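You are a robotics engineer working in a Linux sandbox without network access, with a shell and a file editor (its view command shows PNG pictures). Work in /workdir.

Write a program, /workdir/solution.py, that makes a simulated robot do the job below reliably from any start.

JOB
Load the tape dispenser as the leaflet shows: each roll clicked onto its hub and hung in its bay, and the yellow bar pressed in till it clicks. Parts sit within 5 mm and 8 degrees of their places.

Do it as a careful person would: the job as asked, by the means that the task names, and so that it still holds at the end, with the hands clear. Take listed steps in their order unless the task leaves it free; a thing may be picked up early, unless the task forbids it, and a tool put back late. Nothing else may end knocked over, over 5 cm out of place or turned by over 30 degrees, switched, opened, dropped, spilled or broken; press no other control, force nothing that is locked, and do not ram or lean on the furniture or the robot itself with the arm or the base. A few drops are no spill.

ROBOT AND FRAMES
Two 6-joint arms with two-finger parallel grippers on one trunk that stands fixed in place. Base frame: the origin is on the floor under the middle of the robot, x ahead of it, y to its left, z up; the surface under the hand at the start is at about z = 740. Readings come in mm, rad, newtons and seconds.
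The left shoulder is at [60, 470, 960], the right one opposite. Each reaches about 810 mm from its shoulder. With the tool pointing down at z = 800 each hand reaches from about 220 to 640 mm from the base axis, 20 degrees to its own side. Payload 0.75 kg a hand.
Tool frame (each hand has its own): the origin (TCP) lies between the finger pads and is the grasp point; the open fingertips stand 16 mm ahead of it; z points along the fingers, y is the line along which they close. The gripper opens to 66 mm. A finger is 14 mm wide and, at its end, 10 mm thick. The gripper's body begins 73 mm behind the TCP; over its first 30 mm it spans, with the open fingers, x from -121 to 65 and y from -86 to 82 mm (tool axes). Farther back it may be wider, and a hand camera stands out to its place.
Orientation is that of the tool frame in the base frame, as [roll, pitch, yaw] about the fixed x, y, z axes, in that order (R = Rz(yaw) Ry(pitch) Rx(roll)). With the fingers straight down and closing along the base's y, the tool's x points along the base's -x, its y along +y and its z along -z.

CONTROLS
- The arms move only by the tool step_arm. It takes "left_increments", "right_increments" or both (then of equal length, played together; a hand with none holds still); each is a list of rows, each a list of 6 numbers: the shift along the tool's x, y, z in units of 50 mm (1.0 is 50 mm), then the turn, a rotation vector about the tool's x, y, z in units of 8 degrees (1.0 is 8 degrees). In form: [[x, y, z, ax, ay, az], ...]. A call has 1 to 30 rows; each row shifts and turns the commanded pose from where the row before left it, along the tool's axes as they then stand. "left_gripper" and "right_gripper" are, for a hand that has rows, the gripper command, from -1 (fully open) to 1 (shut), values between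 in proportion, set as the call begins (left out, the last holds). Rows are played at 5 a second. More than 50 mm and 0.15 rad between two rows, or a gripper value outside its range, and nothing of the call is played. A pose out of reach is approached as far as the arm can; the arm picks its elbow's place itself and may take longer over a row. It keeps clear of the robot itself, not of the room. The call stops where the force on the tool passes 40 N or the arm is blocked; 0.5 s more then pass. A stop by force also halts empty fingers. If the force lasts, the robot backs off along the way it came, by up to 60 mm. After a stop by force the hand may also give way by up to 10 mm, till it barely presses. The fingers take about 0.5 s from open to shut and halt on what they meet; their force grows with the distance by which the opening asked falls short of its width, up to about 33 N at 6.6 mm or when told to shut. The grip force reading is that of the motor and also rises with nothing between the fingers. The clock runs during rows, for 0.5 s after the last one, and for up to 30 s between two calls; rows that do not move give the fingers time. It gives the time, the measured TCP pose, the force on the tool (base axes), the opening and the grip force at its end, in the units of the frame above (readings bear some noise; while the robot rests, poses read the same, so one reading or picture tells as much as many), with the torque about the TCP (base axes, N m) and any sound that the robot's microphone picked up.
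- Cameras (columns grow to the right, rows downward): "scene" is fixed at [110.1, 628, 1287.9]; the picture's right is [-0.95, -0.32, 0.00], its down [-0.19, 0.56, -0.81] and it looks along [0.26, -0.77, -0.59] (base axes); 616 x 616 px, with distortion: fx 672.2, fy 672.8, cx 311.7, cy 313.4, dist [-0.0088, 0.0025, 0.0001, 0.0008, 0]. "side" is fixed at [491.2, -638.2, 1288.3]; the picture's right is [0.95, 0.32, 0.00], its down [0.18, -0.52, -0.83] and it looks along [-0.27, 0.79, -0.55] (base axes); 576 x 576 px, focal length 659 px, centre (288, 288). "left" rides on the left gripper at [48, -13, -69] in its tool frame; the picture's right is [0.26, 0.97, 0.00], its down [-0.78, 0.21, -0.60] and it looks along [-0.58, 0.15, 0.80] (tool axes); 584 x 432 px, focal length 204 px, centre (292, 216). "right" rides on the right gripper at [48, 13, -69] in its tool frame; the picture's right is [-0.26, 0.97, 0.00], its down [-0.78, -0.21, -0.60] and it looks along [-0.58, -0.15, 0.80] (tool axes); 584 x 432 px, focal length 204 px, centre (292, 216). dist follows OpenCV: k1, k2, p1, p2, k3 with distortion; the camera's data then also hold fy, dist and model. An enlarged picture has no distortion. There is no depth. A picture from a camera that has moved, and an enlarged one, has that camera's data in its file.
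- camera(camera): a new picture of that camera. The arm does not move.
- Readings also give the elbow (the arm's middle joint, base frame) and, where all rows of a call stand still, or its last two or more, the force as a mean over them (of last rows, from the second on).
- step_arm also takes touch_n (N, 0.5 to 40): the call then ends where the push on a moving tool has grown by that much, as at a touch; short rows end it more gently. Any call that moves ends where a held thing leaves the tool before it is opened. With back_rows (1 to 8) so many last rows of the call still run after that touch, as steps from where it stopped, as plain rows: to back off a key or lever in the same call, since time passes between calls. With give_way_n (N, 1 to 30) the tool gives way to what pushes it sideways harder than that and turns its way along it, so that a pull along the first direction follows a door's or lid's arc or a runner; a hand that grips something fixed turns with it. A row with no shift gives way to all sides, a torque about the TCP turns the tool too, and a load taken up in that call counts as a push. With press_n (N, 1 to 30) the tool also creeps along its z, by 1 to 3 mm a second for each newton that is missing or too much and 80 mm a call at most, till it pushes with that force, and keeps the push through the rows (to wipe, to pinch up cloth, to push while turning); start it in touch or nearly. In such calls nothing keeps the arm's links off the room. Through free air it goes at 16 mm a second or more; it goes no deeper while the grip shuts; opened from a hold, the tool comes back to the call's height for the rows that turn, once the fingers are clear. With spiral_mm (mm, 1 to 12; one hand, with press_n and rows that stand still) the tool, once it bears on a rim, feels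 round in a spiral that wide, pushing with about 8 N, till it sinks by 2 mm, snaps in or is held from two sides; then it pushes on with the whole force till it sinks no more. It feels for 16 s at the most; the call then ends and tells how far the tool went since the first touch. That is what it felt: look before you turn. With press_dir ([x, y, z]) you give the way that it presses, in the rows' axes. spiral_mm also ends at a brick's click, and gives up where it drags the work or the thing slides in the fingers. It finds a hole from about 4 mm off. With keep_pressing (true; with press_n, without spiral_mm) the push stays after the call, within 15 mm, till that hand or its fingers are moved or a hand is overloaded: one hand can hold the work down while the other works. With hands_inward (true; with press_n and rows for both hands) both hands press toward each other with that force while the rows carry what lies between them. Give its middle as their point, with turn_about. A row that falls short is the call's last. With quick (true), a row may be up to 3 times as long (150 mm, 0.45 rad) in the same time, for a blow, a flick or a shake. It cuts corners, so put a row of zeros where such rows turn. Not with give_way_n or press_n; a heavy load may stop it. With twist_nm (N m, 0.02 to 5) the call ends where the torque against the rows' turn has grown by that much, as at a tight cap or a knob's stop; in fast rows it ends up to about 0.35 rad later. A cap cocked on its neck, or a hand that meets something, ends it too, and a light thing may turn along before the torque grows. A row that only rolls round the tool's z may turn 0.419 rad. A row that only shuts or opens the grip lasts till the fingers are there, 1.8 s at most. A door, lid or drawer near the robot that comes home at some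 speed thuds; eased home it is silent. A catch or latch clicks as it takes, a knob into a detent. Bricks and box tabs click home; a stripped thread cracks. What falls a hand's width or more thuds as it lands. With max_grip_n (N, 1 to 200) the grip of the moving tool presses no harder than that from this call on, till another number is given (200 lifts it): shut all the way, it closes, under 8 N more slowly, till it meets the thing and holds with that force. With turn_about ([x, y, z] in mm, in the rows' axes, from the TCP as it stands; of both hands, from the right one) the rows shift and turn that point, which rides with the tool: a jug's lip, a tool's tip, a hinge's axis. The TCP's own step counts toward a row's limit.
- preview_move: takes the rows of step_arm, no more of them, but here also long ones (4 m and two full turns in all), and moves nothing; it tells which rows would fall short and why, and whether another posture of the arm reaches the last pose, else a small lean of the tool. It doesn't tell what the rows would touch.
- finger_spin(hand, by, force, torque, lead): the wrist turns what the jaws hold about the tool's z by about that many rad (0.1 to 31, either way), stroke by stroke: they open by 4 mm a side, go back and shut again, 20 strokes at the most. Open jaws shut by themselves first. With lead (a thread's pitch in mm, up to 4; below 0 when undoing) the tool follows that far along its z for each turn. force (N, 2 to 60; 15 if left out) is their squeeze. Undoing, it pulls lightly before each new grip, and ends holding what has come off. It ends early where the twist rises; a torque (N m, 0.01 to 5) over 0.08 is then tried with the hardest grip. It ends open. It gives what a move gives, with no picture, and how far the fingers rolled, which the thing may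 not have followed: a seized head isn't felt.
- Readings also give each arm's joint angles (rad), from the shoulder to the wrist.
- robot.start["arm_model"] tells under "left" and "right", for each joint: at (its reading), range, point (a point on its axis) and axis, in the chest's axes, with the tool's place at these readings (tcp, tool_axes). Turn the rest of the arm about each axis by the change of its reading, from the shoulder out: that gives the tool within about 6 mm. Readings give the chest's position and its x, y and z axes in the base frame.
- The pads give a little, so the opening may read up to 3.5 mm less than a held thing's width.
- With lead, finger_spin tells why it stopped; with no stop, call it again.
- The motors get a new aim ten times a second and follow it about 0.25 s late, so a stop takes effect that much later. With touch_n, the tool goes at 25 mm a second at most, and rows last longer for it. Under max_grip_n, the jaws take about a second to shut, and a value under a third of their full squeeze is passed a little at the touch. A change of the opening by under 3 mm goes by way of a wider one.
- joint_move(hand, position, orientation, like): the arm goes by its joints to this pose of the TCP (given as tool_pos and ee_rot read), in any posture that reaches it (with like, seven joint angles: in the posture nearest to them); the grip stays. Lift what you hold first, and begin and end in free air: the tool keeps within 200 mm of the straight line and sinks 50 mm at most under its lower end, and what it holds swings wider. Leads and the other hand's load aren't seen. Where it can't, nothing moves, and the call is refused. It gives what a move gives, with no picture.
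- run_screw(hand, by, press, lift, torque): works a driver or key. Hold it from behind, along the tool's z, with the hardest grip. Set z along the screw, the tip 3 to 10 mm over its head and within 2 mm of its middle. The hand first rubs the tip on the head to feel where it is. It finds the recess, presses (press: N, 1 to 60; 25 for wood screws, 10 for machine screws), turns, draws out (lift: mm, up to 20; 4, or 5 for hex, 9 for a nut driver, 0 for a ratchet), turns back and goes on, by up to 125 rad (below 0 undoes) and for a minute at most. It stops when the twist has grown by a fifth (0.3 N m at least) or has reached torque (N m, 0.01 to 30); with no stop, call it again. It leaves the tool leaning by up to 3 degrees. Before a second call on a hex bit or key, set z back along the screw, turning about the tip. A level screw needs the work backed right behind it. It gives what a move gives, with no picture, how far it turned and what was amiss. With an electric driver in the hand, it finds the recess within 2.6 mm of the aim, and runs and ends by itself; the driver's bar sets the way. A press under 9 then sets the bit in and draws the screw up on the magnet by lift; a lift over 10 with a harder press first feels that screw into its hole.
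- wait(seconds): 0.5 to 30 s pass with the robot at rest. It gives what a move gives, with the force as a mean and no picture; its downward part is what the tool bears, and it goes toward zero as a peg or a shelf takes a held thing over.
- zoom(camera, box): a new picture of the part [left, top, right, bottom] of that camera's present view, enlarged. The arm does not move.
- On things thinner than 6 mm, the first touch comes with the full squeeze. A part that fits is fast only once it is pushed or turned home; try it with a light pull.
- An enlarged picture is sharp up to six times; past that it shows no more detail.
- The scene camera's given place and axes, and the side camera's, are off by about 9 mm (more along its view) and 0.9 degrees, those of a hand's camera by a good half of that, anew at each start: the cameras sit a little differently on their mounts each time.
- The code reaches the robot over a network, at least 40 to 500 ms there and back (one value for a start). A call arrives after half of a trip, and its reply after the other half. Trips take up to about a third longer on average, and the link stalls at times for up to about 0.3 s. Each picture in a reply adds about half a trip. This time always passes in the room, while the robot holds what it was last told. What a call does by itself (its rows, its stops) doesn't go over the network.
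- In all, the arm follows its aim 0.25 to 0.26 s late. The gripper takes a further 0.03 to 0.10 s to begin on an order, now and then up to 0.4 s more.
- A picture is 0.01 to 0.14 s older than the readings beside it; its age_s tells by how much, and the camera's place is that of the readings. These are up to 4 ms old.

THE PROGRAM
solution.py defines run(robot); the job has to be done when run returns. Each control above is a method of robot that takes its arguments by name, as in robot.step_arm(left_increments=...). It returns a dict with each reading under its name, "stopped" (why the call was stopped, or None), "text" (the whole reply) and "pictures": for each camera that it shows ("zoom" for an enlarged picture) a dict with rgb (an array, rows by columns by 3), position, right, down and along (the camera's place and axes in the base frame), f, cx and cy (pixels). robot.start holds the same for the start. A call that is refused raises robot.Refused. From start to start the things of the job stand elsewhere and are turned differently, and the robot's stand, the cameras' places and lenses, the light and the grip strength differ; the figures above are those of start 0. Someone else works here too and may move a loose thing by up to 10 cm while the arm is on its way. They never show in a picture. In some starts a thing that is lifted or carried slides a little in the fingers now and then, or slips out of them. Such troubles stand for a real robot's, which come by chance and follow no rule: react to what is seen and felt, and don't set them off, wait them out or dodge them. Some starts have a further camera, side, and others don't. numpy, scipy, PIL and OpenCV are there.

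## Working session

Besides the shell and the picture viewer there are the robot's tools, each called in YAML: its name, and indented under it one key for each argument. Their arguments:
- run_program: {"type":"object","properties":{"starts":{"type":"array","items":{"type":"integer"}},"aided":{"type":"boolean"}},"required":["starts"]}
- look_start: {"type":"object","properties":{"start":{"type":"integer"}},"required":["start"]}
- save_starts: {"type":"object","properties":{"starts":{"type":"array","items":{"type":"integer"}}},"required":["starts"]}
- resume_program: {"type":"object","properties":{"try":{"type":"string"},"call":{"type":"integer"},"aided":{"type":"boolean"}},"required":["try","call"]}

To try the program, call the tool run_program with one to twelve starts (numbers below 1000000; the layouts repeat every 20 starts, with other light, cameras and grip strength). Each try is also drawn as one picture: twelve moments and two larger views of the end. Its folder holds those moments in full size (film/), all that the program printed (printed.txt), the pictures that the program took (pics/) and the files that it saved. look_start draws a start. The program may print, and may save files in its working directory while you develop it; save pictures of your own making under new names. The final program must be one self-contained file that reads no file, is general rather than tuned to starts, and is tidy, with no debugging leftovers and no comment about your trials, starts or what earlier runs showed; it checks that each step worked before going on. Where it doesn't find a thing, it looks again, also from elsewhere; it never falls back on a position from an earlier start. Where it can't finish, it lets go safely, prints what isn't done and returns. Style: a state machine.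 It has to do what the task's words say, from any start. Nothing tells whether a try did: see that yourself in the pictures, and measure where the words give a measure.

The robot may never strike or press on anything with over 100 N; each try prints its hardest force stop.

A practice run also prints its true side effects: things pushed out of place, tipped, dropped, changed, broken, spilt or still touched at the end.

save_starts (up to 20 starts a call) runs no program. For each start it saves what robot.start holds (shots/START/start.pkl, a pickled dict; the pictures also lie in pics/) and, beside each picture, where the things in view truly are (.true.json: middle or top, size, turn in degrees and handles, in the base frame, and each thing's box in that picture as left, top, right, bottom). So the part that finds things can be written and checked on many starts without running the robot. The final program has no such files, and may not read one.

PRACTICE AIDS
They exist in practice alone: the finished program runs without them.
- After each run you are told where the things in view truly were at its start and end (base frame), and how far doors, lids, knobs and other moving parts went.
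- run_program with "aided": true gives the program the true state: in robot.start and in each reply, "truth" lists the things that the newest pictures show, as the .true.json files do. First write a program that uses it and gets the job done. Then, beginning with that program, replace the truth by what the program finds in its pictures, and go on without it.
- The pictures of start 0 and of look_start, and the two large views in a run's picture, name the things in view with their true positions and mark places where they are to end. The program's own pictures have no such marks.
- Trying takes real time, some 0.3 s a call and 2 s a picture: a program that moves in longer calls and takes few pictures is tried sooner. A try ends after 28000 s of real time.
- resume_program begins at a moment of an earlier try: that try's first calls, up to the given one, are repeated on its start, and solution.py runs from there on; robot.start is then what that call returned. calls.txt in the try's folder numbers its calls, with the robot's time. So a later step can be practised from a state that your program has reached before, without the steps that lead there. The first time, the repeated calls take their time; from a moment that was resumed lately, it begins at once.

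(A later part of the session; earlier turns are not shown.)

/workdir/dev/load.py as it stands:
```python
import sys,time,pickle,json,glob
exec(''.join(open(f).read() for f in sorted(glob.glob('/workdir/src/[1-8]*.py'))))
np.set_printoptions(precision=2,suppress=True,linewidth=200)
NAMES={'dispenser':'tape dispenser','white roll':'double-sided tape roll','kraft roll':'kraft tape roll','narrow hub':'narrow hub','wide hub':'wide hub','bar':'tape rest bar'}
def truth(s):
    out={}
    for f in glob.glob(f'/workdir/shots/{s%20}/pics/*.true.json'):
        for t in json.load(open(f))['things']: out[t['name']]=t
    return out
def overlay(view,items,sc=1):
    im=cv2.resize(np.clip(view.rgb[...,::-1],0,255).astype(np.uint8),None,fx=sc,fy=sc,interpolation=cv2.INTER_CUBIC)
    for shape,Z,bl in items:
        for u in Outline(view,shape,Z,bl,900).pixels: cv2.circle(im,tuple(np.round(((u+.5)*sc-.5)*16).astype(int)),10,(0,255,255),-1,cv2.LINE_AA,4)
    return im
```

```bash
cd /workdir; sed -n 1,260p src/80_job.py
```

```text
# ---------------------------------------------------------------- the job

LOOKOUTS = ((10, -50), (30, 50), (90, -90), (90, 90), (-50, -150), (-50, 150), (60, -190), (60, 190), (-80, -20), (-80, 20))
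MOST_STEPS, MOST_SETBACKS, MOST_FUMBLES, MOST_SLIDES = 160, 24, 3, 3


class Job:
    """The state machine. Each state is a method that returns the name of the next state."""

    def __init__(self, robot):
        self.robot = robot
        self.arms = [Arm(side, robot.start) for side in ('left', 'right')]
        self.dispenser = Dispenser()
        self.bar = Bar(self.dispenser)
        self.bays = [Bay('white', 'narrow', 49, 24, (WHITE, BLUE), self.dispenser, -36.5, 1),
                     Bay('kraft', 'wide', 51, 36, (KRAFT, RED), self.dispenser, 30.5, -1)]
        self.things = [self.dispenser, self.bar] + [thing for bay in self.bays for thing in (bay.roll, bay.hub, bay.reel)]
        fingers = Thing('fingers', None, [], FLIPS)
        self.world = World(self.arms, self.things + [fingers])
        self.room = Room(self.world, self.arms, self.things)
        self.eyes = Eyes(robot, self.world, self.room, fingers)
        self.motion = Motion(robot, self.world, self.room, self.arms)
        self.parked = {arm: arm.solve(move(340, 400 * arm.outward, 1080) @ DOWN)[0] for arm in self.arms}
        self.planner = Planner(self.world, self.room, self.arms, self.parked)
        self.state, self.steps, self.setbacks, self.fumbles = 'begin', 0, 0, 0
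        self.unseen, self.doubtful, self.looks, self.inspected = self.parts(), [], 0, False
        self.bay, self.part, self.attempt = None, None, None
        self.home, self.bar_clicked, self.bar_presses, self.slides = set(), False, 0, 0

    def run(self):
        while self.state:
            self.steps += 1
            if self.steps > MOST_STEPS or self.setbacks > MOST_SETBACKS:
                self.state = 'give_up'
            self.take_stock()
            try:
                self.state = getattr(self, self.state)()
            except self.troubles() as trouble:
                print('Setback: %s.' % trouble)
                self.state, self.setbacks = 'recover', self.setbacks + 1

    def troubles(self):
        return Setback, self.robot.Refused, np.linalg.LinAlgError

    # ------------------------------------------------------------ how things stand

    def parts(self):
        return [self.dispenser] + [thing for bay in self.bays for thing in bay.parts] + [self.bar]

    def offset(self, thing, base, seat):
        """Where a thing's middle lies from its seat on another thing, in the seat's axes, and its tilt there."""
        if thing.pose is None or thing.holder or base.pose is None:
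            return np.full(3, math.inf), math.inf
        pose = inv(self.world.pose(base) @ seat) @ self.world.pose(thing)
        return carry(pose, thing.shape.middle) - thing.shape.middle, angle_between(pose[:3, 2], UP)

    def bar_height(self):
        """How far the bar, standing in its sockets, has yet to go down; infinite if it is elsewhere."""
        shift, tilt = self.offset(self.bar, self.dispenser, self.bar.seat())
        return shift[2] if norm(shift[:2]) < 6 and tilt < 0.12 and -5 < shift[2] < PEG_LENGTH - 1 else math.inf

    def roll_height(self, bay):
        """How far the roll, sitting on its hub, has yet to go down; infinite if it is elsewhere."""
        shift, tilt = self.offset(bay.roll, bay.hub, move(z=FLANGE_HIGH))
        return shift[2] if norm(shift[:2]) < 7 and tilt < 0.25 and -4 < shift[2] < bay.roll.width + 3 else math.inf

    def take_stock(self):
        """Note which parts are home. Such a part keeps to its seat until it pops out or is seen well away from there."""
        if self.motion.popped:
            self.motion.popped, self.bar_clicked, self.bar_presses = False, False, 0
            self.home.discard(self.bar)
        for part in [self.bar] + [bay.reel for bay in self.bays]:
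            shift, tilt = self.offset(part, self.dispenser, part.seat())
            if part in self.home:
                is_home = norm(shift) < 13 and tilt < 0.2
            elif part is self.bar:
                is_home = self.bar_height() < 3 and (self.bar_clicked or self.bar_presses > 2)
            else:
                is_home = abs(shift[0]) < 4.5 and norm(shift) < 7 and tilt < 0.12
            if is_home:
                self.home.add(part)
                self.world.put(part, self.world.pose(self.dispenser) @ part.seat(), GRASPED)
            else:
                self.home.discard(part)
        self.dispenser.riders = [thing for thing in self.things
                                 if thing in self.home or thing is self.bar and self.bar_height() < math.inf]

    def can_place(self, arm):
        if arm.way is not self.part.ways[0]:
            return False
        worth = self.planner.best_place(arm, self.part)[0]
        if worth > 0.25:
            return True
        other = max(self.planner.best_holds(self.planner.other(arm), self.part))[0]
        return worth > min(0.4 * other, other)

    # ------------------------------------------------------------ small steps

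    def park(self, arm):
        if not self.planner.is_parked(arm):
            self.motion.travel(arm, self.parked[arm])

    def see(self, arm, *things):
        for thing in self.eyes.look(arm, things):
            raise Setback('the %s is not where it was' % thing.name)

    def glance(self, arm, gap, thing, pose):
        """Where the hand or its load hides a thing from a pose, look at the thing from beside that pose."""
        def merit(place):
            reach = self.planner.rate(arm, gap, place, UP, 0)[0]
            return min(self.eyes.showing(arm, thing, place), 0.55, 2 * reach) - norm(place[:3, 3] - pose[:3, 3]) / 600
        if self.eyes.showing(arm, thing, pose) < 1.5 * ENOUGH_SHOWING:
            places = [move(r * math.cos(a), r * math.sin(a), 25) @ pose for r in (45, 80) for a in degrees(*range(0, 360, 30))]
            self.motion.travel(arm, self.planner.entry(arm, gap, max(places, key=merit), UP, 0))
            self.see(arm, thing)

    def approach(self, arm, gap, goal, things, stops, back=UP, depth=STAND_OFF):
        """Come at goal() from its back, looking at the things from the stand-off and from each stop."""
        self.attempt = goal()
        self.glance(arm, gap, things[0], shifted(goal(), back, depth))
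        self.motion.travel(arm, self.planner.entry(arm, gap, goal(), back, depth))
        arm.way_out = back, self.world.tool(arm)[:3, 3] @ back
        for distance in (depth, *stops):
            if distance < depth:
                self.motion.glide(arm, shifted(goal(), back, distance))
            before = goal()
            self.see(arm, *things)
            if norm(arm.gap(before, goal()) * (1, 1, 1, 60, 60, 60)) > 6 + distance / 7:
                raise Setback('the %s has been moved' % things[0].name)

    def leave(self, arm):
        """Back out to the stand-off, veering toward the shoulder where the arm would be at full stretch."""
        if arm.way_out:
            (back, level), tool = arm.way_out, self.world.tool(arm)
            goal = shifted(tool, back, level - tool[:3, 3] @ back)
            inward = (arm.shoulder - goal[:3, 3]) / norm(arm.shoulder - goal[:3, 3])
            excess = arm.overreach(goal @ inv(tool) @ arm.pose(arm.q)) + 15
            self.motion.glide(arm, shifted(goal, inward, max(excess, 0)), 20.0, 8.0)
            arm.way_out = None

    def lift(self, arm):
        """Lift the load; where something overhangs it, first draw it out sideways."""
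        points = carry(self.world.pose(arm.load), arm.load.shape.hull)

        def merit(shift):
            return min(3, *(self.room.leeway(arm.load, points + shift + UP * h) for h in range(2, 60, 6))) - norm(shift) / 10
        shift = max([np.zeros(3)] + [np.array(point) for r in (6, 12, 20) for point in circle(r, 2, 12)], key=merit)
        if shift.any() and points[:, 2].min() < TABLE + 8:
            self.motion.glide(arm, move(*shift) @ self.world.tool(arm), 10.0)
        arm.way_out = UP, self.world.tool(arm)[2, 3] + STAND_OFF
        self.leave(arm)

    def grasp(self, arm, gap, part, way, flip, how):
        grip = way.grip(flip, *how)

        def goal():
            return self.world.pose(part) @ grip
        self.motion.grip(arm, way.width + SPARE)
        self.approach(arm, gap, goal, [part], (26,), (self.world.pose(part) @ way.at(how[1]))[:3, 2])
        self.motion.settle(arm, goal(), 1.7)
        self.motion.grip(arm, 0)
        if not way.width - 5 < arm.opening < way.width + 4:
            raise Setback('the %s is not between the fingers' % part.name)
        self.world.put(part, self.world.tool(arm) @ inv(way.grip(flip, *how[:3])), GRASPED, arm)
        arm.load, arm.way, arm.hold, self.fumbles = part, way, arm.opening, 0

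    def bring(self, stops):
        """Carry the held part to its base. Returns the arm and the function that gives the tool's goal."""
        part, arm = self.part, self.part.holder
        self.park(self.planner.other(arm))
        there = self.planner.best_place(arm, part)[1]
        gap = self.planner.checker(arm, arm.way.width + 13, touching=[part.base])

        def goal():
            return self.world.pose(part.base) @ part.goal(inv(self.world.in_hand(part)), there)
        self.approach(arm, gap, goal, [part.base, part], stops, UP, part.stand_off)
        return arm, goal

    def release(self, arm):
        thing, arm.load = arm.load, None
        if thing.holder is arm:
            self.world.put(thing, self.world.pose(thing), GRASPED)
        self.motion.grip(arm, min(arm.opening + 13, WIDE_OPEN))

    def push(self, thing, opening, goal, force):
        """Press a thing down onto its base with the fingertips, at the best goal(flip, lean, around). True at a click."""
        planner = self.planner
        gaps = {arm: planner.checker(arm, opening, touching=[thing, thing.base]) for arm in self.arms}

        def merit(choice, lean, around):
            arm, flip = choice
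            return planner.rate(arm, gaps[arm], goal(flip, lean, around))[0] - 0.3 * abs(lean) - 0.1 * planner.is_parked(arm)
        _, (arm, flip), how = optimise(merit, list(itertools.product(self.arms, FLIPS)), [(-0.8, 0.8), AROUND], 14)
        self.park(planner.other(arm))
        self.motion.grip(arm, opening)
        clicks = self.motion.clicks
        self.approach(arm, gaps[arm], lambda: goal(flip, *how), [thing], (20,))
        self.motion.settle(arm, shifted(goal(flip, *how), UP, 4), 2.0)
        self.motion.step(arm, shifted(goal(flip, *how), UP, -1), 3.0, free=False)
        clicked = self.motion.clicks > clicks or self.motion.press(arm, force, 15)
        self.leave(arm)
        self.world.loosen(thing, GRASPED)
        self.see(arm, thing.base, thing)
        return clicked

    def lay_down(self, arm):
        """Set the load on a free patch of the table, the right way up if the grip allows it, and let go."""
        if arm.load is None:
            return
        part, room, planner = arm.load, self.room, self.planner
        gap, hold = planner.checker(arm, arm.opening + 13, touching=[part]), inv(self.world.in_hand(part))
        rests = [part.shape.laid(turn(0, angle)) for angle in degrees(0, 180, 90, 270)]

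        def lying(k, x, y, yaw, spin):
            return move(x, y, TABLE + 1) @ turn(2, yaw) @ rests[k] @ turn(2, spin * part.round)

        def merit(k, *how):
            pose = lying(k, *how)
            worth = min(planner.rate(arm, gap, pose @ hold)[0], room.leeway(part, carry(pose, part.shape.hull)) / 40)
            return worth * (1, 0.8, 0.4, 0.4)[k] / (1 + abs(how[1]) / 600) if worth > 0 else worth
        _, k, how = optimise(merit, range(4), [(room.front + 65, room.back - 65), (room.right + 130, room.left - 55), AROUND, AROUND])
        goal = lying(k, *how) @ hold
        self.park(planner.other(arm))
        self.motion.travel(arm, planner.entry(arm, gap, goal))
        arm.way_out = UP, self.world.tool(arm)[2, 3]
        for height in np.linspace(STAND_OFF, 0, 8)[1:]:
            if self.motion.step(arm, shifted(goal, UP, height)) > 5 and arm.is_propped():
                break
        self.release(arm)

    # ------------------------------------------------------------ states that look and decide

    def begin(self):
        for arm in self.arms:
            arm.calibrated = self.eyes.calibrate(arm, self.eyes.view(arm, self.robot.start['pictures'][arm.side]))
        return 'survey'

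    def survey(self):
        """Look from high above, each time from another place, until every part has been seen."""
        if self.looks == 2 * len(LOOKOUTS):
            return 'give_up'
        middle = World.MIDDLE if self.dispenser.pose is None else self.world.pose(self.dispenser)
        target, self.looks = middle[:3, 3] + (*LOOKOUTS[self.looks % len(LOOKOUTS)], 0), self.looks + 1
        arm = self.arms[(self.looks + self.looks // len(LOOKOUTS)) % 2]
        arm = arm if arm.load is None else self.planner.other(arm)
        self.park(self.planner.other(arm))
        self.motion.travel(arm, self.planner.viewpoint(arm, target, 420))
        view = self.eyes.snap(arm)
        arm.calibrated = arm.calibrated or self.eyes.calibrate(arm, view)
        for thing in self.parts():
            if thing.holder is None and self.spot(arm, view, thing):
                self.unseen, arm.placed = [other for other in self.unseen if other is not thing], True
            if not self.room.stands and all(bay.hub.pose is not None for bay in self.bays):
                self.room.mark_out([bay.hub for bay in self.bays])
        if self.unseen or not all(each.placed for each in self.arms):
            return 'survey'
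        self.looks = 0
        return 'examine' if self.doubtful else 'review'

    def spot(self, arm, view, thing):
```

```bash
cd /workdir; sed -n 260,500p src/80_job.py; cat src/90_run.py; cat dev/dbg.py; cat dev/x31.py
```

```text
    def spot(self, arm, view, thing):
        """Look for a thing where it was, and then everywhere. True if it was seen."""
        if thing.pose is not None and self.eyes.showing(arm, thing) > 2 * ENOUGH_SHOWING and not self.eyes.look(arm, [thing]):
            return True
        if thing not in self.unseen:
            return False
        if thing.tumbles and self.looks > 3 and thing not in self.doubtful:
            self.doubtful.append(thing)
        return self.eyes.detect(arm, view, thing, thing in self.doubtful)

    def examine(self):
        """A part that may have fallen or been upset gets a look from close by, from the nearer arm first."""
        part = self.doubtful[0]
        middle = carry(self.world.pose(part), part.shape.middle)
        if part not in self.dispenser.riders:
            for arm in sorted(self.arms, key=lambda each: norm(middle - each.shoulder)):
                self.park(self.planner.other(arm))
                self.motion.travel(arm, self.planner.viewpoint(arm, middle, 270))
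                if self.eyes.examine(arm, part):
                    self.eyes.look(arm, [part.base])
                    break
            else:
                part.pose = None
                raise Setback('it is not clear how the %s lies' % part.name)
        self.doubtful.remove(part)
        return 'examine' if self.doubtful else 'review'

    def review(self):
        """Choose the next step from where the parts have been seen, in the leaflet's order."""
        arm = next((arm for arm in self.arms if arm.load), None)
        if arm:
            if self.fumbles >= MOST_FUMBLES:
                return 'put_down'
            self.see(arm, self.part)
            return self.part.placing if self.can_place(arm) else 'hand_over'
        self.bay = bay = next((bay for bay in self.bays if bay.reel not in self.home), None)
        if self.bar not in self.home:
            self.part = self.bar
            return 'press_bar' if self.bar_height() < math.inf and self.bar_presses < 4 else 'pick'
        if bay is None:
            return 'finish'
        self.part = bay.parts[-1]
        return 'press_roll' if self.roll_height(bay) < math.inf else 'pick'

    def recover(self):
        """After a setback, keep only what is firmly held, back out, and look at everything anew."""
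        self.planner.failures += [] if self.attempt is None else [self.attempt]
        self.attempt = None
        for arm in self.arms:
            if arm.has_lost_load():
                if arm.load.holder is arm:
                    arm.load.pose = arm.load.holder = None
                arm.load = None
        self.unseen = [thing for thing in self.parts() if thing.holder is None]
        self.doubtful = [thing for thing in self.unseen if thing is self.part or thing in self.doubtful]
        for arm in sorted(self.arms, key=lambda each: each.asked):
            if arm.load is None:
                self.motion.grip(arm, arm.asked or min(arm.opening + 13, WIDE_OPEN))
        for arm in self.arms:
            try:
                self.leave(arm)
            finally:
                arm.way_out = None
        self.fumbles += 1
        return 'survey'

    def finish(self):
        if not self.inspected:
            self.unseen, self.part, self.inspected = self.parts(), None, True
            return 'survey'
        for arm in self.arms:
            self.park(arm)
        print('The dispenser is loaded.')

    def give_up(self):
        """Lay down what is held, lift the hands clear and say what is left."""
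        for arm in self.arms:
            for action in (self.leave, self.lay_down, self.lay_down, self.leave, self.park):
                try:
                    action(arm)
                except self.troubles() as trouble:
                    print('Setback: %s.' % trouble)
        left = [] if self.bar in self.home else ['the bar is not pressed in']
        left += ['the %s is not hung' % bay.roll.name for bay in self.bays if bay.reel not in self.home]
        print('Not done: %s.' % '; '.join(left or ['the last check']))

    # ------------------------------------------------------------ states that handle any part

    def pick(self):
        part = self.part
        worth, arm, *grip = self.planner.best_grip(part)
        if worth < CRAMPED and not self.dispenser.riders and self.slides < MOST_SLIDES:
            self.slides += 1
            self.dispenser.slide = self.planner.best_slide(self.dispenser, part, max(worth + 0.1, 0))
            if self.dispenser.slide:
                return 'make_room'
        self.park(self.planner.other(arm))
        self.grasp(arm, self.planner.checker(arm, grip[0].width + SPARE, touching=[part]), part, *grip)
        self.lift(arm)
        return 'review'

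    def make_room(self):
        """Slide the dispenser a little by its post, away from a bar that no hand can get at."""
        world, dispenser = self.world, self.dispenser
        _, arm, *grip = self.planner.best_grip(dispenser)
        self.park(self.planner.other(arm))
        self.grasp(arm, self.planner.checker(arm, grip[0].width + SPARE, touching=[dispenser]), dispenser, *grip)
        start, arm.load = aligned(world.pose(dispenser), 2, UP), None
        start[2, 3] = TABLE
        world.put(dispenser, start, SHIFTED)
        shift = self.motion.drag(arm, start[:3, 1] * dispenser.slide)
        dispenser.slid += shift @ start[:3, 1]
        world.put(dispenser, move(*shift[:2]) @ start, SHIFTED)
        self.motion.grip(arm, arm.opening + 13)
        self.leave(arm)
        self.see(arm, dispenser)
        return 'review'

    def hand_over(self):
        """The other hand takes the part in the way that lets it be placed."""
        planner, part, way, giver = self.planner, self.part, self.part.ways[0], self.part.holder
        taker, held = planner.other(giver), inv(self.world.in_hand(part))
        holds = sorted(planner.best_holds(taker, part), reverse=True)
        giving = planner.checker(giver, giver.opening, carry(inv(held), part.shape.hull), [part])
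        taking = planner.checker(taker, way.width + SPARE, touching=[part])

        def poses(hold, x, y, z, heading, rise, roll, where):
            take = move(x, y, z) @ turn(2, heading * taker.outward) @ turn(1, -rise) @ turn(0, roll) @ turn(1, -math.pi / 2)
            offered = take @ inv(way.grip(*hold[1:], where))
            return offered @ held, take, (offered @ way.at(where))[:3, 2]

        def merit(hold, *how):
            give, take, back = poses(hold, *how)
            worth, q = planner.rate(giver, giving, give, -give[:3, 2], 50)
            balls = self.room.arm_balls(giver, give, giver.q if q is None else q, giver.opening)
            other = planner.rate(taker, lambda *at: taking(*at, balls), take, back)[0]
            if min(worth, other) <= 0:
                return min(worth, other) + 0.1 * (worth + other) - 0.2
            return min(worth, other) + 0.1 * (worth + other - give[2, 2] + 1) + (1080 - how[2]) / 2000
        worth, hold, how = optimise(merit, [hold for hold in holds if hold[0] > holds[0][0] - 0.2],
                                    [(self.room.front + 80, self.room.back - 80), (-250, 250), (900, 1080), (1.2, 3.0), (0, 1.0),
                                     AROUND, AROUND], 28)
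        if worth <= 0:
            return 'put_down'
        give = poses(hold, *how)[0]
        self.park(taker)
        self.motion.travel(giver, planner.entry(giver, giving, give, UP, 0))
        self.see(giver, part)
        balls = self.room.arm_balls(giver, self.world.tool(giver), giver.q, giver.opening)
        self.grasp(taker, lambda *at: taking(*at, balls), part, way, hold[1], (hold[2], how[-1]))
        taker.way_out, giver.way_out = None, (-give[:3, 2], 50 - self.world.tool(giver)[:3, 3] @ give[:3, 2])
        self.release(giver)
        self.leave(giver)
        return 'review'

    def put_down(self):
        """Where a hold is of no use, lay the part down and start afresh."""
        self.lay_down(self.part.holder)
        return 'recover'

    # ------------------------------------------------------------ states that fit the bar

    def set_bar(self):
        self.bar_clicked, self.bar_presses = False, 0
        arm, goal = self.bring((38, 20))
        clicks = self.motion.clicks
        self.motion.lower(arm, shifted(goal(), UP, 1), PEG_LENGTH - 1)
        self.bar_clicked = self.motion.clicks > clicks or self.motion.press(arm, 24, 8)
        if not self.bar_clicked:
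            self.see(arm, self.dispenser)
        self.release(arm)
        self.leave(arm)
        self.see(arm, self.dispenser, self.bar)
        return 'review'

    def press_bar(self):
        """Press on the bar's middle, and if that gives no click, over each peg."""
        along = (0, -PEG_X, PEG_X)[self.bar_presses % 3]

        def goal(flip, lean, around):
            return self.world.pose(self.bar) @ move(along, 0, BAR_HEIGHT + 2) @ turn(2, around) @ pinch(lean, flip)
        self.bar_clicked = self.push(self.bar, 2.0, goal, 30)
        self.bar_presses += 1
        return 'review'

    # ------------------------------------------------------------ states that fit a roll

    def set_roll(self):
        """Lower the roll over its hub as far as the fingers allow, and let it slide on."""
        bay, roll = self.bay, self.bay.roll
        arm, goal = self.bring((38,))
        depth = FLANGE_HIGH + roll.width - (inv(self.world.pose(bay.hub)) @ goal() @ self.world.in_hand(roll))[2, 3]
        bay.clicks, bay.presses = self.motion.clicks, 0
        self.motion.lower(arm, goal(), depth)
        self.see(arm, bay.hub)
        self.release(arm)
        self.world.put(roll, self.world.pose(bay.hub) @ move(z=FLANGE_HIGH + 4), (1, 1, 5, 0.03, 0.03, 0.03))
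        self.leave(arm)
        self.see(arm, bay.hub, roll)
        return 'review'

    def press_roll(self):
        """Both fingertips press on the roll, as near to the hub's axis as the opening allows."""
        bay = self.bay

        def goal(flip, lean, around):
            return aligned(self.world.pose(bay.roll), 2, UP) @ turn(2, around) @ bay.roll.thumbs(lean, flip)
        if self.motion.clicks == bay.clicks:
            self.push(bay.roll, WIDE_OPEN, goal, 30)
        bay.presses += 1
        if self.roll_height(bay) < 2.5 and (self.motion.clicks > bay.clicks or bay.presses > 2):
            self.world.put(bay.reel, self.world.pose(bay.hub), RESTING)
            bay.parts, bay.roll.pose, bay.hub.pose = [bay.reel], None, None
        bay.clicks = self.motion.clicks
        return 'review'

    def hang_reel(self):
        reel = self.part
        depth = WALL_TOP - SEAT_Z + reel.radius - 2
        arm, goal = self.bring((depth + 12,))
        self.motion.lower(arm, goal(), depth)
        self.motion.press(arm, 6, 5)
        if self.world.tool(arm)[2, 3] < goal()[2, 3] - 4.5:
            raise Setback('the %s finds no support in its bay' % reel.name)
        self.release(arm)
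        self.leave(arm)
        self.see(arm, self.dispenser, reel)
        return 'review'


def run(robot):
    Job(robot).run()

# ======== development hooks ========
import pickle, time, traceback, base64, zlib, io, os
np.set_printoptions(precision=1, suppress=True, linewidth=200)
LOG = []; OUT = open('log.txt', 'w'); D6 = np.array([1, 1, 1, 57.3, 57.3, 57.3])
def say(*a, loud=False):
    print(PROXY.n, *a, file=OUT, flush=True)
    if loud: print(PROXY.n, *a)
class Proxy:
    def __init__(s): s.n = 0; s.truth = {}; s.pic = None
    def bind(s, robot): s.robot = robot; s.start = robot.start; s.Refused = robot.Refused
    def __getattr__(s, name):
        f = getattr(s.robot, name)
        def call(**kw):
            s.n += 1
            try: r = f(**kw)
            except s.Refused as e: s.n -= 1; say('  ! refused', name, e); raise
            for t in r.get('truth') or []: s.truth[t['name']] = t
            if r.get('pictures'): s.pic = list(r['pictures'].values())[0]
            extra = [l for l in r['text'].split('\n') if not l.startswith(('time', 'left', 'right', 'chest', 'truth', 'stops so far')) and name not in ('camera', 'zoom')]
            if r['stopped'] or extra: say('  !', name, r['stopped'], extra)
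            LOG.append(('call', s.n, name, kw, {k: v for k, v in r.items() if k not in ('pictures', 'truth')}))
            return r
        return call
PROXY = Proxy()
def wrap(cls, name):
    def deco(f):
        old = getattr(cls, name)
        setattr(cls, name, lambda self, *a, **k: f(old, self, *a, **k))
    return deco
CUR = {}
def paint(view, shape, Z, bl, col):
    if CUR.get('view') is not view:
        CUR['view'] = view; CUR['im'] = np.clip(view.rgb[..., ::-1], 0, 255).astype(np.uint8).copy()
    for u in Outline(view, shape, Z, bl, 500).pixels: cv2.circle(CUR['im'], tuple(np.round(u * 16).astype(int)), 8, col, -1, cv2.LINE_AA, 4)
    os.makedirs('ov', exist_ok=True); cv2.imwrite('ov/%03d.jpg' % PROXY.n, CUR['im'], [1, 92])
_best = best_fit
def best_fit(view, shape, expected, cov, bl):
    f = _best(view, shape, expected, cov, bl); CUR['fit'] = (f, expected, cov, bl)
    if not f.sure or CUR.get('detect'): say('    fit e%.2f c%.2f sh%.2f' % (getattr(f, 'edge', 0), getattr(f, 'colour', 0), f.share))
    if CUR.get('detect'): paint(view, shape, f.pose, bl, (0, 255, 0) if f.sure else (255, 0, 255))
    return f
@wrap(Eyes, 'track')
def _(old, s, arm, view, thing):
    CUR['fit'] = None; ok = old(s, arm, view, thing)
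    if CUR['fit'] is None: say('  track', arm.side[0], thing.name, 'no fit'); return ok
    f, ex, cov, bl = CUR['fit']
    say('  track', arm.side[0], thing.name, ok, 'e%.2f c%.2f sh%.2f' % (getattr(f, 'edge', 0), getattr(f, 'colour', 0), f.share), to_twist(inv(ex) @ f.pose) * D6, 'sd', np.sqrt(np.diag(f.covariance)) * D6 if hasattr(f, 'covariance') else '')
    paint(view, thing.shape, f.pose, bl, (0, 255, 255) if ok else (255, 0, 255))
    LOG.append(('fit', PROXY.n, arm.side, thing.name, ex, cov, f.pose, ok, [a.opening for a in s.arms], bool(thing.holder), [Z for _, Z in bl], [t.name for t in s.things if t is not thing and t.pose is not None], view.gains))
    return ok
@wrap(Eyes, 'detect')
def _(old, s, arm, view, thing, *a, **k):
    CUR['detect'] = 1; ok = old(s, arm, view, thing, *a, **k); CUR['detect'] = 0
    say('  detect', arm.side[0], thing.name, ok, where(s.world, thing) if ok else '')
    return ok
def where(w, t): T = w.pose(t); return '%s %s' % (carry(T, t.shape.middle), np.degrees(to_angles(T)))
@wrap(Eyes, 'examine')
def _(old, s, arm, thing):
    CUR['detect'] = 1; ok = old(s, arm, thing); CUR['detect'] = 0
    say('  examine', arm.side[0], thing.name, ok, where(s.world, thing) if ok else ''); return ok
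@wrap(Motion, 'step')
def _(old, s, arm, goal, *a, **k):
    p0 = s.world.tool(arm)[:3, 3]
    try: return old(s, arm, goal, *a, **k)
    finally: say('    step', arm.side[0], goal[:3, 3] - p0, 'miss', arm.gap(goal, s.world.tool(arm)) * D6, 'F', arm.force, arm.opening)
@wrap(Motion, 'play')
def _(old, s, arm, *a, **k):
    try: return old(s, arm, *a, **k)
    finally:
        if CUR.get('press'): say('    press', s.world.tool(arm)[:3, 3], 'F', arm.force)
@wrap(Motion, 'press')
def _(old, s, *a, **k):
    CUR['press'] = 1
    try: return old(s, *a, **k)
    finally: CUR['press'] = 0
@wrap(Motion, 'drag')
def _(old, s, *a, **k):
    CUR['press'] = 1
    try: return old(s, *a, **k)
    finally: CUR['press'] = 0
@wrap(Motion, 'travel')
def _(old, s, arm, goal, *a, **k):
    n = PROXY.n; r = old(s, arm, goal, *a, **k)
    say('   travel', arm.side[0], PROXY.n - n, 'calls', np.round(goal, 2).tolist(), 'miss', (arm.q - goal) * 1e3, 'tool', s.world.tool(arm)[:3, 3]); return r
@wrap(Motion, 'grip')
def _(old, s, arm, opening, *a, **k):
    r = old(s, arm, opening, *a, **k); say('   grip', arm.side[0], round(opening, 1), '->', arm.opening); return r
class Pk(pickle.Pickler):
    def persistent_id(s, o):
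        if o is PROXY: return 'robot'
        if isinstance(o, type) and o.__name__ in ('Job', 'Arm', 'Thing', 'World', 'Eyes', 'Room', 'Motion', 'Planner', 'Bay', 'Shape', 'View', 'Fit', 'Bar', 'Dispenser', 'Roll', 'Reel', 'Way'): return o.__name__
class Upk(pickle.Unpickler):
    def persistent_load(s, k): return PROXY if k == 'robot' else globals()[k]
def _view_state(v): return {k: x for k, x in v.__dict__.items() if k in ('f', 'centre', 'size', 'gains')}
View.__getstate__ = _view_state
def checkpoint(job):
    b = io.BytesIO(); Pk(b).dump((PROXY.n, job)); os.makedirs('ck', exist_ok=True)
    open('ck/%03d_%s.pkl' % (PROXY.n, job.state), 'wb').write(zlib.compress(b.getvalue()))
NAMES = {'dispenser': 'tape dispenser', 'white roll': 'double-sided tape roll', 'kraft roll': 'kraft tape roll', 'narrow hub': 'narrow hub', 'wide hub': 'wide hub', 'bar': 'tape rest bar', 'white reel': 'narrow hub', 'kraft reel': 'wide hub'}
def report(job):
    for t in job.things:
        tr = PROXY.truth.get(NAMES[t.name])
        if t.pose is not None:
            T = job.world.pose(t); say('  is', t.name, t.holder and t.holder.side, carry(T, t.shape.middle), np.degrees(to_angles(T)), 'truth', tr and (tr['centre'], tr.get('yaw'), tr.get('tilt')))
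def hook_state(name):
    @wrap(Job, name)
    def _(old, s):
        if name == 'review':
            try: return old(s)
            except Setback as e: say('SETBACK', name, e); raise
        checkpoint(s); t = time.process_time(); say('STATE', name, loud=LOUD)
        try: return old(s)
        except Exception as e: say('SETBACK', name, e); raise
        finally: say('  cpu %.0f' % (time.process_time() - t), getattr(s, 'note', '') or ''); s.note = None; report(s)
RESUME = None; LOUD = False
def patch(job): pass
@wrap(Eyes, 'calibrate')
def _(old, s, arm, view):
    ok = old(s, arm, view); f = CUR['fit'][0]
    say('  fingers', arm.side[0], ok, 'e%.2f c%.2f' % (getattr(f, 'edge', 0), getattr(f, 'colour', 0)), s.world.state[s.world.at[arm]][24:] * D6); return ok
_optimise = optimise
def optimise(*a, **k):
    r = _optimise(*a, **k); c = r[1] if isinstance(r[1], tuple) else (r[1],)
    say('   plan %.2f %s %s' % (r[0], ''.join(x.side[0] if hasattr(x, 'side') else 'w%d ' % x.width if hasattr(x, 'width') else '' if getattr(x, 'ndim', 0) else str(round(x)) for x in c), np.round(r[2], 2).tolist())); return r
def run(robot):
    PROXY.bind(robot)
    for name in STATES:
        if hasattr(Job, name): hook_state(name)
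    try:
        if RESUME:
            PROXY.n, job = Upk(io.BytesIO(zlib.decompress(base64.b64decode(RESUME)))).load()
        else: job = Job(PROXY)
        patch(job); job.run()
    except Exception: say(traceback.format_exc(), loud=True)
    finally: pickle.dump(LOG, open('log.pkl', 'wb'))
STATES = 'begin recover give_up survey examine review pick make_room put_down set_bar press_bar set_roll press_roll hand_over hang_reel finish'.split()
class Stop(Exception): pass
def upgrade(job):
    for t in job.things + [job.eyes.fingers]: t.riders = getattr(t, 'riders', [])
    job.motion.popped = getattr(job.motion, 'popped', False)
def stop_at(*names):
    for name in names:
        setattr(Job, name, lambda s: say('STOP'))

# practice only: let go of the load now and then, to test the recovery
CHAOS = dict(rng=None, due=None, done=set())
@wrap(Job, 'grasp')
def _(old, s, arm, gap, part, *a, **k):
    old(s, arm, gap, part, *a, **k)
    rng = CHAOS['rng'] = CHAOS['rng'] or np.random.default_rng(int(abs(s.robot.start['right_tool_pos'][1]) * 10 + s.robot.start['pictures']['left']['rgb'].mean() * 1000))
    if part is not s.dispenser and part.name not in CHAOS['done'] and rng.random() < (1.0 if part is s.bar else 0.5):
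        CHAOS['due'] = [arm, part, int(rng.integers(2, 8))]
    else: CHAOS['due'] = None
@wrap(Motion, 'call')
def _(old, s, arm, aim, control, **k):
    old(s, arm, aim, control, **k)
    due = CHAOS['due']
    if due and due[0].load is due[1]:
        due[2] -= 1
        if due[2] <= 0:
            a = due[0]; CHAOS['due'] = None; CHAOS['done'].add(due[1].name); say('  ! INJECT drop', due[1].name, s.world.pose(due[1])[:3, 3])
            s.robot.step_arm(**{a.side + '_increments': [[0.0] * 6] * 3, a.side + '_gripper': 1 - (a.opening + 8) / 33})
            old(s, a, a.aim, s.robot.step_arm, **{a.side + '_increments': [[0.0] * 6] * 3, a.side + '_gripper': 1})
```

```bash
cd /workdir; ls runs | tail -30; cat tools/t.sh tools/f.sh tools/s.sh tools/build.py tools/ed.py; grep -n "detect\|examine\|SETBACK\|INJECT" runs/030_start44/log.txt | head -60
```

```text
023_start17
024_start17
025_start11
025_start12
025_start16
025_start20
025_start21
025_start22
025_start24
025_start6
026_start26
026_start6
027_start6
028_start6
029_start27
029_start28
029_start29
029_start30
029_start31
029_start32
029_start33
029_start34
029_start35
029_start6
030_start40
030_start41
030_start43
030_start44
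030_start45
030_start48
#!/bin/bash
# t.sh RUN from to NAME : story of one thing
grep -E "STATE|SETB|INJECT|heard|(is|detect .|examine .|track .) $4|plan .*w[0-9]" /workdir/runs/$1/log.txt | awk -v a=$2 -v b=$3 '$1>=a && $1<=b' | sed -E 's/ +/ /g; s/ sd \[.*//; s/ None / /; s/\.[0-9]? / /g; s/\.[0-9]?\]/]/g; s/\.0([,)])/\1/g' | awk '/STATE/{printf "%s:%s ", $1,$3; next} $2=="is"{k=$0; sub(/^[0-9]+ /,"",k); if(k==last)next; last=k} {print}' | cut -c1-${W:-150} | head -${N:-50}
#!/bin/bash
# f.sh RUN from to [keep 'is' pattern]
grep -v "stops so far" /workdir/runs/$1/log.txt | sed -E 's/ +/ /g; s/ sd \[.*//' | awk -v a=$2 -v b=$3 -v k="${4:-NONE}" '$1>=a && $1<=b && ($2!="is" || $0~k) && $2!="cpu"' | cut -c1-${W:-170} | head -${N:-50}
#!/bin/bash
# compact view of a run's log
for r in "$@"; do echo "== $r"; grep -E 'STATE|SETBACK| !|False|  fit |detect|fingers' runs/$r/log.txt | grep -v "None \['heard: snap'\]" | grep -v "None \['stops so far" | sed -E 's/ sd \[.*//; s/ +/ /g' | awk '/STATE/{printf "%s%s:%s ", (p?"":""), $1,$3; p=1; next} {if(p)print ""; p=0; print}' | cut -c1-200 | head -${N:-60}; echo; done
import sys,glob,base64
# usage: build.py final | dev [extra.py] [checkpoint.pkl]
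src=''.join(open(f).read() for f in sorted(glob.glob('/workdir/src/*.py')))
if sys.argv[1]=='dev':
    src+=open('/workdir/dev/dbg.py').read()
    for a in sys.argv[2:]:
        src+=open(a).read() if a.endswith('.py') else '\nRESUME = %r\n'%base64.b64encode(open(a,'rb').read())
open('/workdir/solution.py','w').write(src); compile(src,'solution.py','exec')
def sub(p,a,b,n=1):
    p='/workdir/'+p; s=open(p).read(); assert s.count(a)>=1,(p,a); s=s.replace(a,b) if n==0 else s.replace(a,b,n); open(p,'w').write(s)
def between(p,a,b,new):
    p='/workdir/'+p; s=open(p).read(); i=s.index(a); j=s.index(b,i); open(p,'w').write(s[:i]+new+s[j:])
9:6   detect r dispenser True [431.9 100.6 785. ] [ -0.   -0.  -85.5]
11:7   detect r narrow hub True [534.4 238.1 793. ] [-0.  -0.  -0.1]
13:8   detect r white roll True [419.2 253.1 752. ] [0.  0.  0.1]
15:9   detect r wide hub True [519.5 -41.1 799. ] [-0.   0.   0.1]
17:10   detect r kraft roll True [384.5 -67.6 758. ] [-0. -0.  0.]
19:11   detect r bar True [547.3  82.1 753. ] [-0.   0.  86.7]
58:37   ! INJECT drop bar [536.2  86.2 808.7]
60:39 SETBACK pick the bar slipped from the left hand
98:55   detect r bar True [534.7  84.3 753. ] [-0.1  0.  86.6]
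106:55 STATE examine
113:61   examine l bar True [536.7  87.5 753. ] [-0.   0.  86.5]
201:120   ! INJECT drop white roll [399.6 254.  774.6]
203:122 SETBACK pick the white roll slipped from the left hand
230:136   detect r white roll True [559.2 137.3 775.8] [ 1.9 54.9 -0.1]
241:139 STATE examine
245:145   examine l white roll False 
249:151   examine r white roll True [562.3 157.7 776.8] [ 2.2 58.2  0.1]
277:166 SETBACK pick the white roll is not between the fingers
315:183 STATE examine
319:189   examine l white roll False 
323:195   examine r white roll True [562.5 156.7 776.1] [ 1.9 56.4 -0. ]
352:211 SETBACK pick the white roll is not between the fingers
390:228 STATE examine
394:234   examine l white roll False 
398:240   examine r white roll False 
399:240 SETBACK examine it is not clear how the white roll lies
422:250   detect r white roll True [539.9 136.1 801.7] [-25.2  51.1 -33.1]
433:253 STATE examine
437:259   examine l white roll True [546.8 142.2 797. ] [-40.6  62.3 -46.2]
459:267 SETBACK pick the white roll has been moved
495:282 STATE examine
499:288   examine l white roll False 
503:294   examine r white roll False 
504:294 SETBACK examine it is not clear how the white roll lies
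527:304   detect r white roll True [402.4 255.  752. ] [-0.   0.   0.1]
538:307 STATE examine
542:313   examine l white roll True [401.1 256.7 752. ] [-0.   0.   0.1]
562:322 SETBACK pick the white roll is not where it was
594:338   detect r white roll True [542.2 141.5 804.4] [ 1.6 54.9 -0.1]
605:341 STATE examine
609:347   examine l white roll True [542.8 164.3 811.1] [ 3.2 69.9  1.3]
632:356 SETBACK pick the white roll has been moved
661:371   detect r white roll True [563.8 143.  772.6] [ 1.6 54.9 -0.1]
672:374 STATE examine
676:380   examine l white roll False 
680:386   examine r white roll True [562.6 156.7 778.4] [ 1.9 55.7 -0. ]
702:393 SETBACK pick the white roll has been moved
737:407 STATE examine
741:413   examine l white roll False 
745:419   examine r white roll False 
746:419 SETBACK examine it is not clear how the white roll lies
769:429   detect r white roll True [541.9 130.6 800.4] [ 1.5 55.4 -0.1]
780:432 STATE examine
784:438   examine l white roll False 
788:444   examine r white roll True [554.9 142.  792.6] [ 1.9 57.4 -0. ]
815:458 SETBACK pick the white roll is not between the fingers
853:475 STATE examine
857:481   examine l white roll False 
861:487   examine r white roll True [555.1 141.2 790.2] [ 1.8 55.9 -0.1]
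883:494 SETBACK pick the white roll is not where it was
```

```bash
cd /workdir; grep -n "detect\|examine\|SETBACK\|INJECT" runs/030_start45/log.txt | cut -c1-150 | head -70; cat dev/an10.py dev/ck.py
```

```text
9:6   detect r dispenser True [479.8  51.1 785. ] [  0.   -0.  -89.3]
10:6   detect r narrow hub False 
12:7   detect r white roll True [435.9 202.9 752. ] [ 0.  -0.   0.1]
14:8   detect r wide hub True [562.8 -81.3 799. ] [-0.  -0.   0.1]
16:9   detect r kraft roll True [405.5 -97.6 758. ] [-0. -0.  0.]
18:10   detect r bar True [590.   56.1 753. ] [-0.   0.  85.4]
30:17   detect l narrow hub True [563.4 201.4 793. ] [ 0.   0.  -0.1]
54:33   ! INJECT drop bar [596.4  58.  778.1]
56:35 SETBACK pick the bar slipped from the left hand
95:52   detect r bar True [594.9  48.7 753. ] [-0.   0.  80.7]
103:52 STATE examine
110:58   examine l bar True [594.1  51.8 753. ] [-0.   0.  80.4]
130:69 SETBACK pick something is in the way of the left hand
168:86 STATE examine
175:92   examine l bar True [594.9  53.  753. ] [-0.   0.  80.4]
204:112 SETBACK pick something is in the way of the left hand
290:163 SETBACK pick the white roll slipped from the left hand
318:178   detect r white roll True [593.2 102.8 802.4] [-0.1 53.4  0.1]
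329:181 STATE examine
333:187   examine l white roll False 
337:193   examine r white roll True [598.5  99.7 799.1] [ 0.1 54.6  0.1]
359:200 SETBACK pick the white roll is not where it was
394:214 STATE examine
398:220   examine l white roll False 
402:226   examine r white roll True [603.8 101.  791.3] [ 0.1 54.8  0.1]
430:241 SETBACK pick the white roll is not between the fingers
468:258 STATE examine
472:264   examine l white roll False 
476:270   examine r white roll False 
477:270 SETBACK examine it is not clear how the white roll lies
500:280   detect r white roll True [596.5 104.4 797. ] [-0.1 53.4  0.1]
511:283 STATE examine
515:289   examine l white roll True [589.5 120.2 797.9] [ 0.2 63.7  0.1]
534:294 SETBACK pick the white roll has been moved
570:308 STATE examine
574:314   examine l white roll True [597.5 131.2 784.5] [ 0.1 64.8  0.1]
593:319 SETBACK pick the white roll has been moved
629:333 STATE examine
633:339   examine l white roll False 
637:345   examine r white roll False 
638:345 SETBACK examine it is not clear how the white roll lies
661:355   detect r white roll True [433.4 204.6 752. ] [0.  0.1 0. ]
672:358 STATE examine
676:364   examine l white roll True [432.6 206.8 752. ] [-0.  0.  0.]
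700:380   ! INJECT drop white roll [432.9 209.  809.6]
702:382 SETBACK pick the white roll slipped from the left hand
728:395   detect r white roll True [605.1 107.1 786.1] [-0.7 53.6 -0.6]
739:398 STATE examine
743:404   examine l white roll True [601.3 127.8 775.3] [-0.8 63.9 -0.9]
769:416 SETBACK pick the white roll is not between the fingers
807:433 STATE examine
811:439   examine l white roll True [601.8 140.1 775.6] [-0.7 64.5 -0.9]
834:447 SETBACK pick the white roll is not where it was
870:462 STATE examine
874:468   examine l white roll True [598.5 140.8 785.8] [-1.2 66.6 -1.1]
896:476 SETBACK pick the white roll has been moved
932:491 STATE examine
936:497   examine l white roll True [599.9 141.4 779.3] [-0.8 64.5 -0.8]
962:510 SETBACK pick the white roll is not between the fingers
1001:527 STATE examine
1005:533   examine l white roll False 
1009:539   examine r white roll False 
1010:539 SETBACK examine it is not clear how the white roll lies
1033:549   detect r white roll True [434.1 207.6 751.9] [0.  0.1 0.1]
1044:552 STATE examine
1048:558   examine l white roll True [433.3 209.3 752. ] [-0.   0.   0.1]
1171:631   ! INJECT drop white reel [462.3 121.4 866.8]
1173:633 SETBACK hand_over the white reel slipped from the left hand
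1198:644   detect r white reel False 
1217:656   detect l white reel False 
exec(open('/workdir/dev/load.py').read())
def pic(r,n):
    f=glob.glob(f'/workdir/runs/{r}/pics/{n:03d}_*.json')[0]; d=json.load(open(f)); d['rgb']=cv2.imread(f[:-5]+'.png')[...,::-1]; return d
exec(open('/workdir/dev/fake.py').read())
import zlib,io
class Upk(pickle.Unpickler):
    def persistent_load(s,k): return None if k=='robot' else globals()[k]
def load(p): return Upk(io.BytesIO(zlib.decompress(open(p,'rb').read()))).load()[1]
```

```bash
cd /workdir; sed -n 222,231p runs/030_start44/log.txt | cut -c1-150; sed -n 310,319p runs/030_start45/log.txt | cut -c1-150; ls runs/030_start44/ov | sed -n 25,40p | tr '\n' ' '; ls runs/030_start44/pics | grep -E "^(13[0-9])" | tr '\n' ' '; cat tools/m.py; cat dev/load.py dev/fake.py
```

```text
126 STATE survey
128    travel l 2 calls [-0.24, -0.23, 1.76, -0.0, 1.62, -0.24] miss [  0.9 -11.6  -1.3   2.   -1.2   4.3] tool [ 342.3  394.8 1081.4]
130    travel r 2 calls [0.97, 0.44, 0.94, -0.02, 1.5, 0.97] miss [ 2.4  1.4  3.7  2.   0.1 -2.5] tool [ 343.1  -31.7 1069.5]
132   track r dispenser True e0.76 c0.80 sh0.88 [-1.8 -0.3 -0.5 -0.1  0.1  0.1] sd [0.1 0.1 0.2 0.1 0.1 0.1]
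133   track r narrow hub True e0.70 c0.92 sh0.83 [-1.6 -1.8  1.3 -0.1 -0.   0. ] sd [0.3 0.4 0.4 0.2 0.2 1.4]
134     fit e0.79 c0.83 sh0.67
135     fit e0.80 c0.83 sh0.76
136     fit e0.74 c0.64 sh0.76
136   detect r white roll True [559.2 137.3 775.8] [ 1.9 54.9 -0.1]
137   track r wide hub True e0.75 c0.91 sh1.00 [-2.5 -1.8  0.7 -0.1  0.1 -0.1] sd [0.2 0.1 0.2 0.1 0.1 1.1]
168 STATE survey
170    travel l 2 calls [-0.24, -0.23, 1.76, -0.0, 1.62, -0.24] miss [  1.1 -14.7  -0.2  -2.2   0.4   1.2] tool [ 338.   403.4 1081.6]
172    travel r 2 calls [0.87, 0.38, 1.04, -0.03, 1.41, 0.87] miss [ 2.2  4.5 -2.7 -1.3  2.  -2.3] tool [ 400.1  -71.8 1070. ]
174   track r dispenser True e0.76 c0.73 sh0.89 [ 0.1  1.5 -0.   0.2  0.  -0.5] sd [0.1 0.1 0.2 0.1 0.1 0. ]
175   track r narrow hub True e0.70 c0.92 sh1.00 [-3.   0.1  1.6 -0.1  0.   0.1] sd [0.2 0.3 0.3 0.1 0.1 1.2]
176     fit e0.76 c0.70 sh0.96
177     fit e0.79 c0.82 sh0.96
178     fit e0.79 c0.80 sh0.96
178   detect r white roll True [593.2 102.8 802.4] [-0.1 53.4  0.1]
179   track r wide hub True e0.76 c0.91 sh1.00 [-1.1  0.1  0.6 -0.1  0.   0. ] sd [0.2 0.1 0.2 0.1 0.1 1.1]
066.jpg 070.jpg 079.jpg 083.jpg 086.jpg 088.jpg 107.jpg 111.jpg 115.jpg 132.jpg 133.jpg 134.jpg 135.jpg 136.jpg 137.jpg 138.jpg 131_zoom.json 131_zoom.png 136_zoom.json 136_zoom.png import sys,cv2,numpy as np
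# usage: m.py out cols scale files...
out,cols,sc=sys.argv[1],int(sys.argv[2]),float(sys.argv[3])
ims=[cv2.imread(f) for f in sys.argv[4:]]
ims=[cv2.resize(i,None,fx=sc,fy=sc,interpolation=cv2.INTER_AREA if sc<1 else cv2.INTER_CUBIC) for i in ims]
H=max(i.shape[0] for i in ims);W=max(i.shape[1] for i in ims)
rows=(len(ims)+cols-1)//cols
M=np.zeros((rows*H,cols*W,3),np.uint8)
for k,(i,f) in enumerate(zip(ims,sys.argv[4:])):
    i=i.copy(); cv2.putText(i,f.split('/')[-1][:-4],(3,12),0,0.4,(0,255,255),1)
    M[k//cols*H:k//cols*H+i.shape[0],k%cols*W:k%cols*W+i.shape[1]]=i
cv2.imwrite(out,M)
import sys,time,pickle,json,glob
exec(''.join(open(f).read() for f in sorted(glob.glob('/workdir/src/[1-8]*.py'))))
np.set_printoptions(precision=2,suppress=True,linewidth=200)
NAMES={'dispenser':'tape dispenser','white roll':'double-sided tape roll','kraft roll':'kraft tape roll','narrow hub':'narrow hub','wide hub':'wide hub','bar':'tape rest bar'}
def truth(s):
    out={}
    for f in glob.glob(f'/workdir/shots/{s%20}/pics/*.true.json'):
        for t in json.load(open(f))['things']: out[t['name']]=t
    return out
def overlay(view,items,sc=1):
    im=cv2.resize(np.clip(view.rgb[...,::-1],0,255).astype(np.uint8),None,fx=sc,fy=sc,interpolation=cv2.INTER_CUBIC)
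    for shape,Z,bl in items:
        for u in Outline(view,shape,Z,bl,900).pixels: cv2.circle(im,tuple(np.round(((u+.5)*sc-.5)*16).astype(int)),10,(0,255,255),-1,cv2.LINE_AA,4)
    return im
exec(open('/workdir/dev/load.py').read())
import traceback
class Fake:
    class Refused(Exception): pass
    def __init__(s,d):
        s.start=d; s.arms={h:Arm(h,d) for h in('left','right')}; s.op={'left':65.8,'right':65.8}; s.width={'left':0,'right':0}; s.n=0
        for a in s.arms.values(): a.aim=a.q+a.droop
    def reply(s):
        r=dict(stopped=None,text='',heard=None); s.n+=1
        for h,a in s.arms.items():
            q=a.aim-a.droop; T=a.pose(q)
            r.update({h+'_joint angles':np.insert(q*a.signs,2,0),h+'_tool_pos':T[:3,3],h+'_ee_rot':to_angles(T),h+'_opening':s.op[h],h+'_force':[0,0,0]})
        return r
    def wait(s,seconds): return s.reply()
    def joint_move(s,hand,position,orientation,like):
        a=s.arms[hand]; a.aim=np.delete(like,2)*a.signs; return s.reply()
    def step_arm(s,**k):
        for h,a in s.arms.items():
            rows=k.get(h+'_increments',[]); assert len(rows)<=30
            for r in rows:
                assert norm(r[:3])<=1 and norm(r[3:])<=1.07,r
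                o=a.solve(a.pose(a.aim)@from_twist(np.array(r)*np.repeat([50,math.radians(8)],3)))
                if o: a.aim=min(o,key=lambda q:np.abs(q-a.aim).sum())
            if h+'_gripper' in k: g=k[h+'_gripper']; s.op[h]=s.width[h] if g>=1 else 33*(1-g)
        return s.reply()
Arm.PLAY=np.full(6,1e-5)
def make(s,jig=None):
    d=pickle.load(open(f'/workdir/shots/{s}/start.pkl','rb')); f=Fake(d); j=Job(f); tr=truth(s)
    for t in j.things:
        if t.name in NAMES:
            x=tr[NAMES[t.name]]; T=move(*x['centre'][:2],x['foot_top_z'][0])@turn(2,math.radians(x['yaw']))
            if jig and t.name in jig: T=move(*jig[t.name][:2])@T@turn(2,jig[t.name][2])
            j.world.put(t,T,RESTING)
    j.room.mark_out([b.hub for b in j.bays])
    j.eyes.look=lambda arm,things,*a,**k:[]
    for a in j.arms: j.eyes.view(a,d['pictures'][a.side])
    j.inspected=True
    def push(thing,*a,old=j.push):
        r=old(thing,*a); j.world.put(thing,j.world.pose(thing.base)@move(z=FLANGE_HIGH),RESTING); return r
    j.push=push
    def press(arm,force,depth): j.motion.clicks+=1; return True
    j.motion.press=press
    old=j.grasp
    def grasp(arm,gap,part,way,*a,**k): f.width[arm.side]=way.width; return old(arm,gap,part,way,*a,**k)
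    j.grasp=grasp
    return j
```

```bash
cd /workdir; python tools/m.py /tmp/a.png 3 0.75 runs/030_start44/ov/{134,135,136,151}.jpg runs/030_start45/ov/{177,178}.jpg; ls runs/030_start44/pics | wc -l
```

```text
628
```

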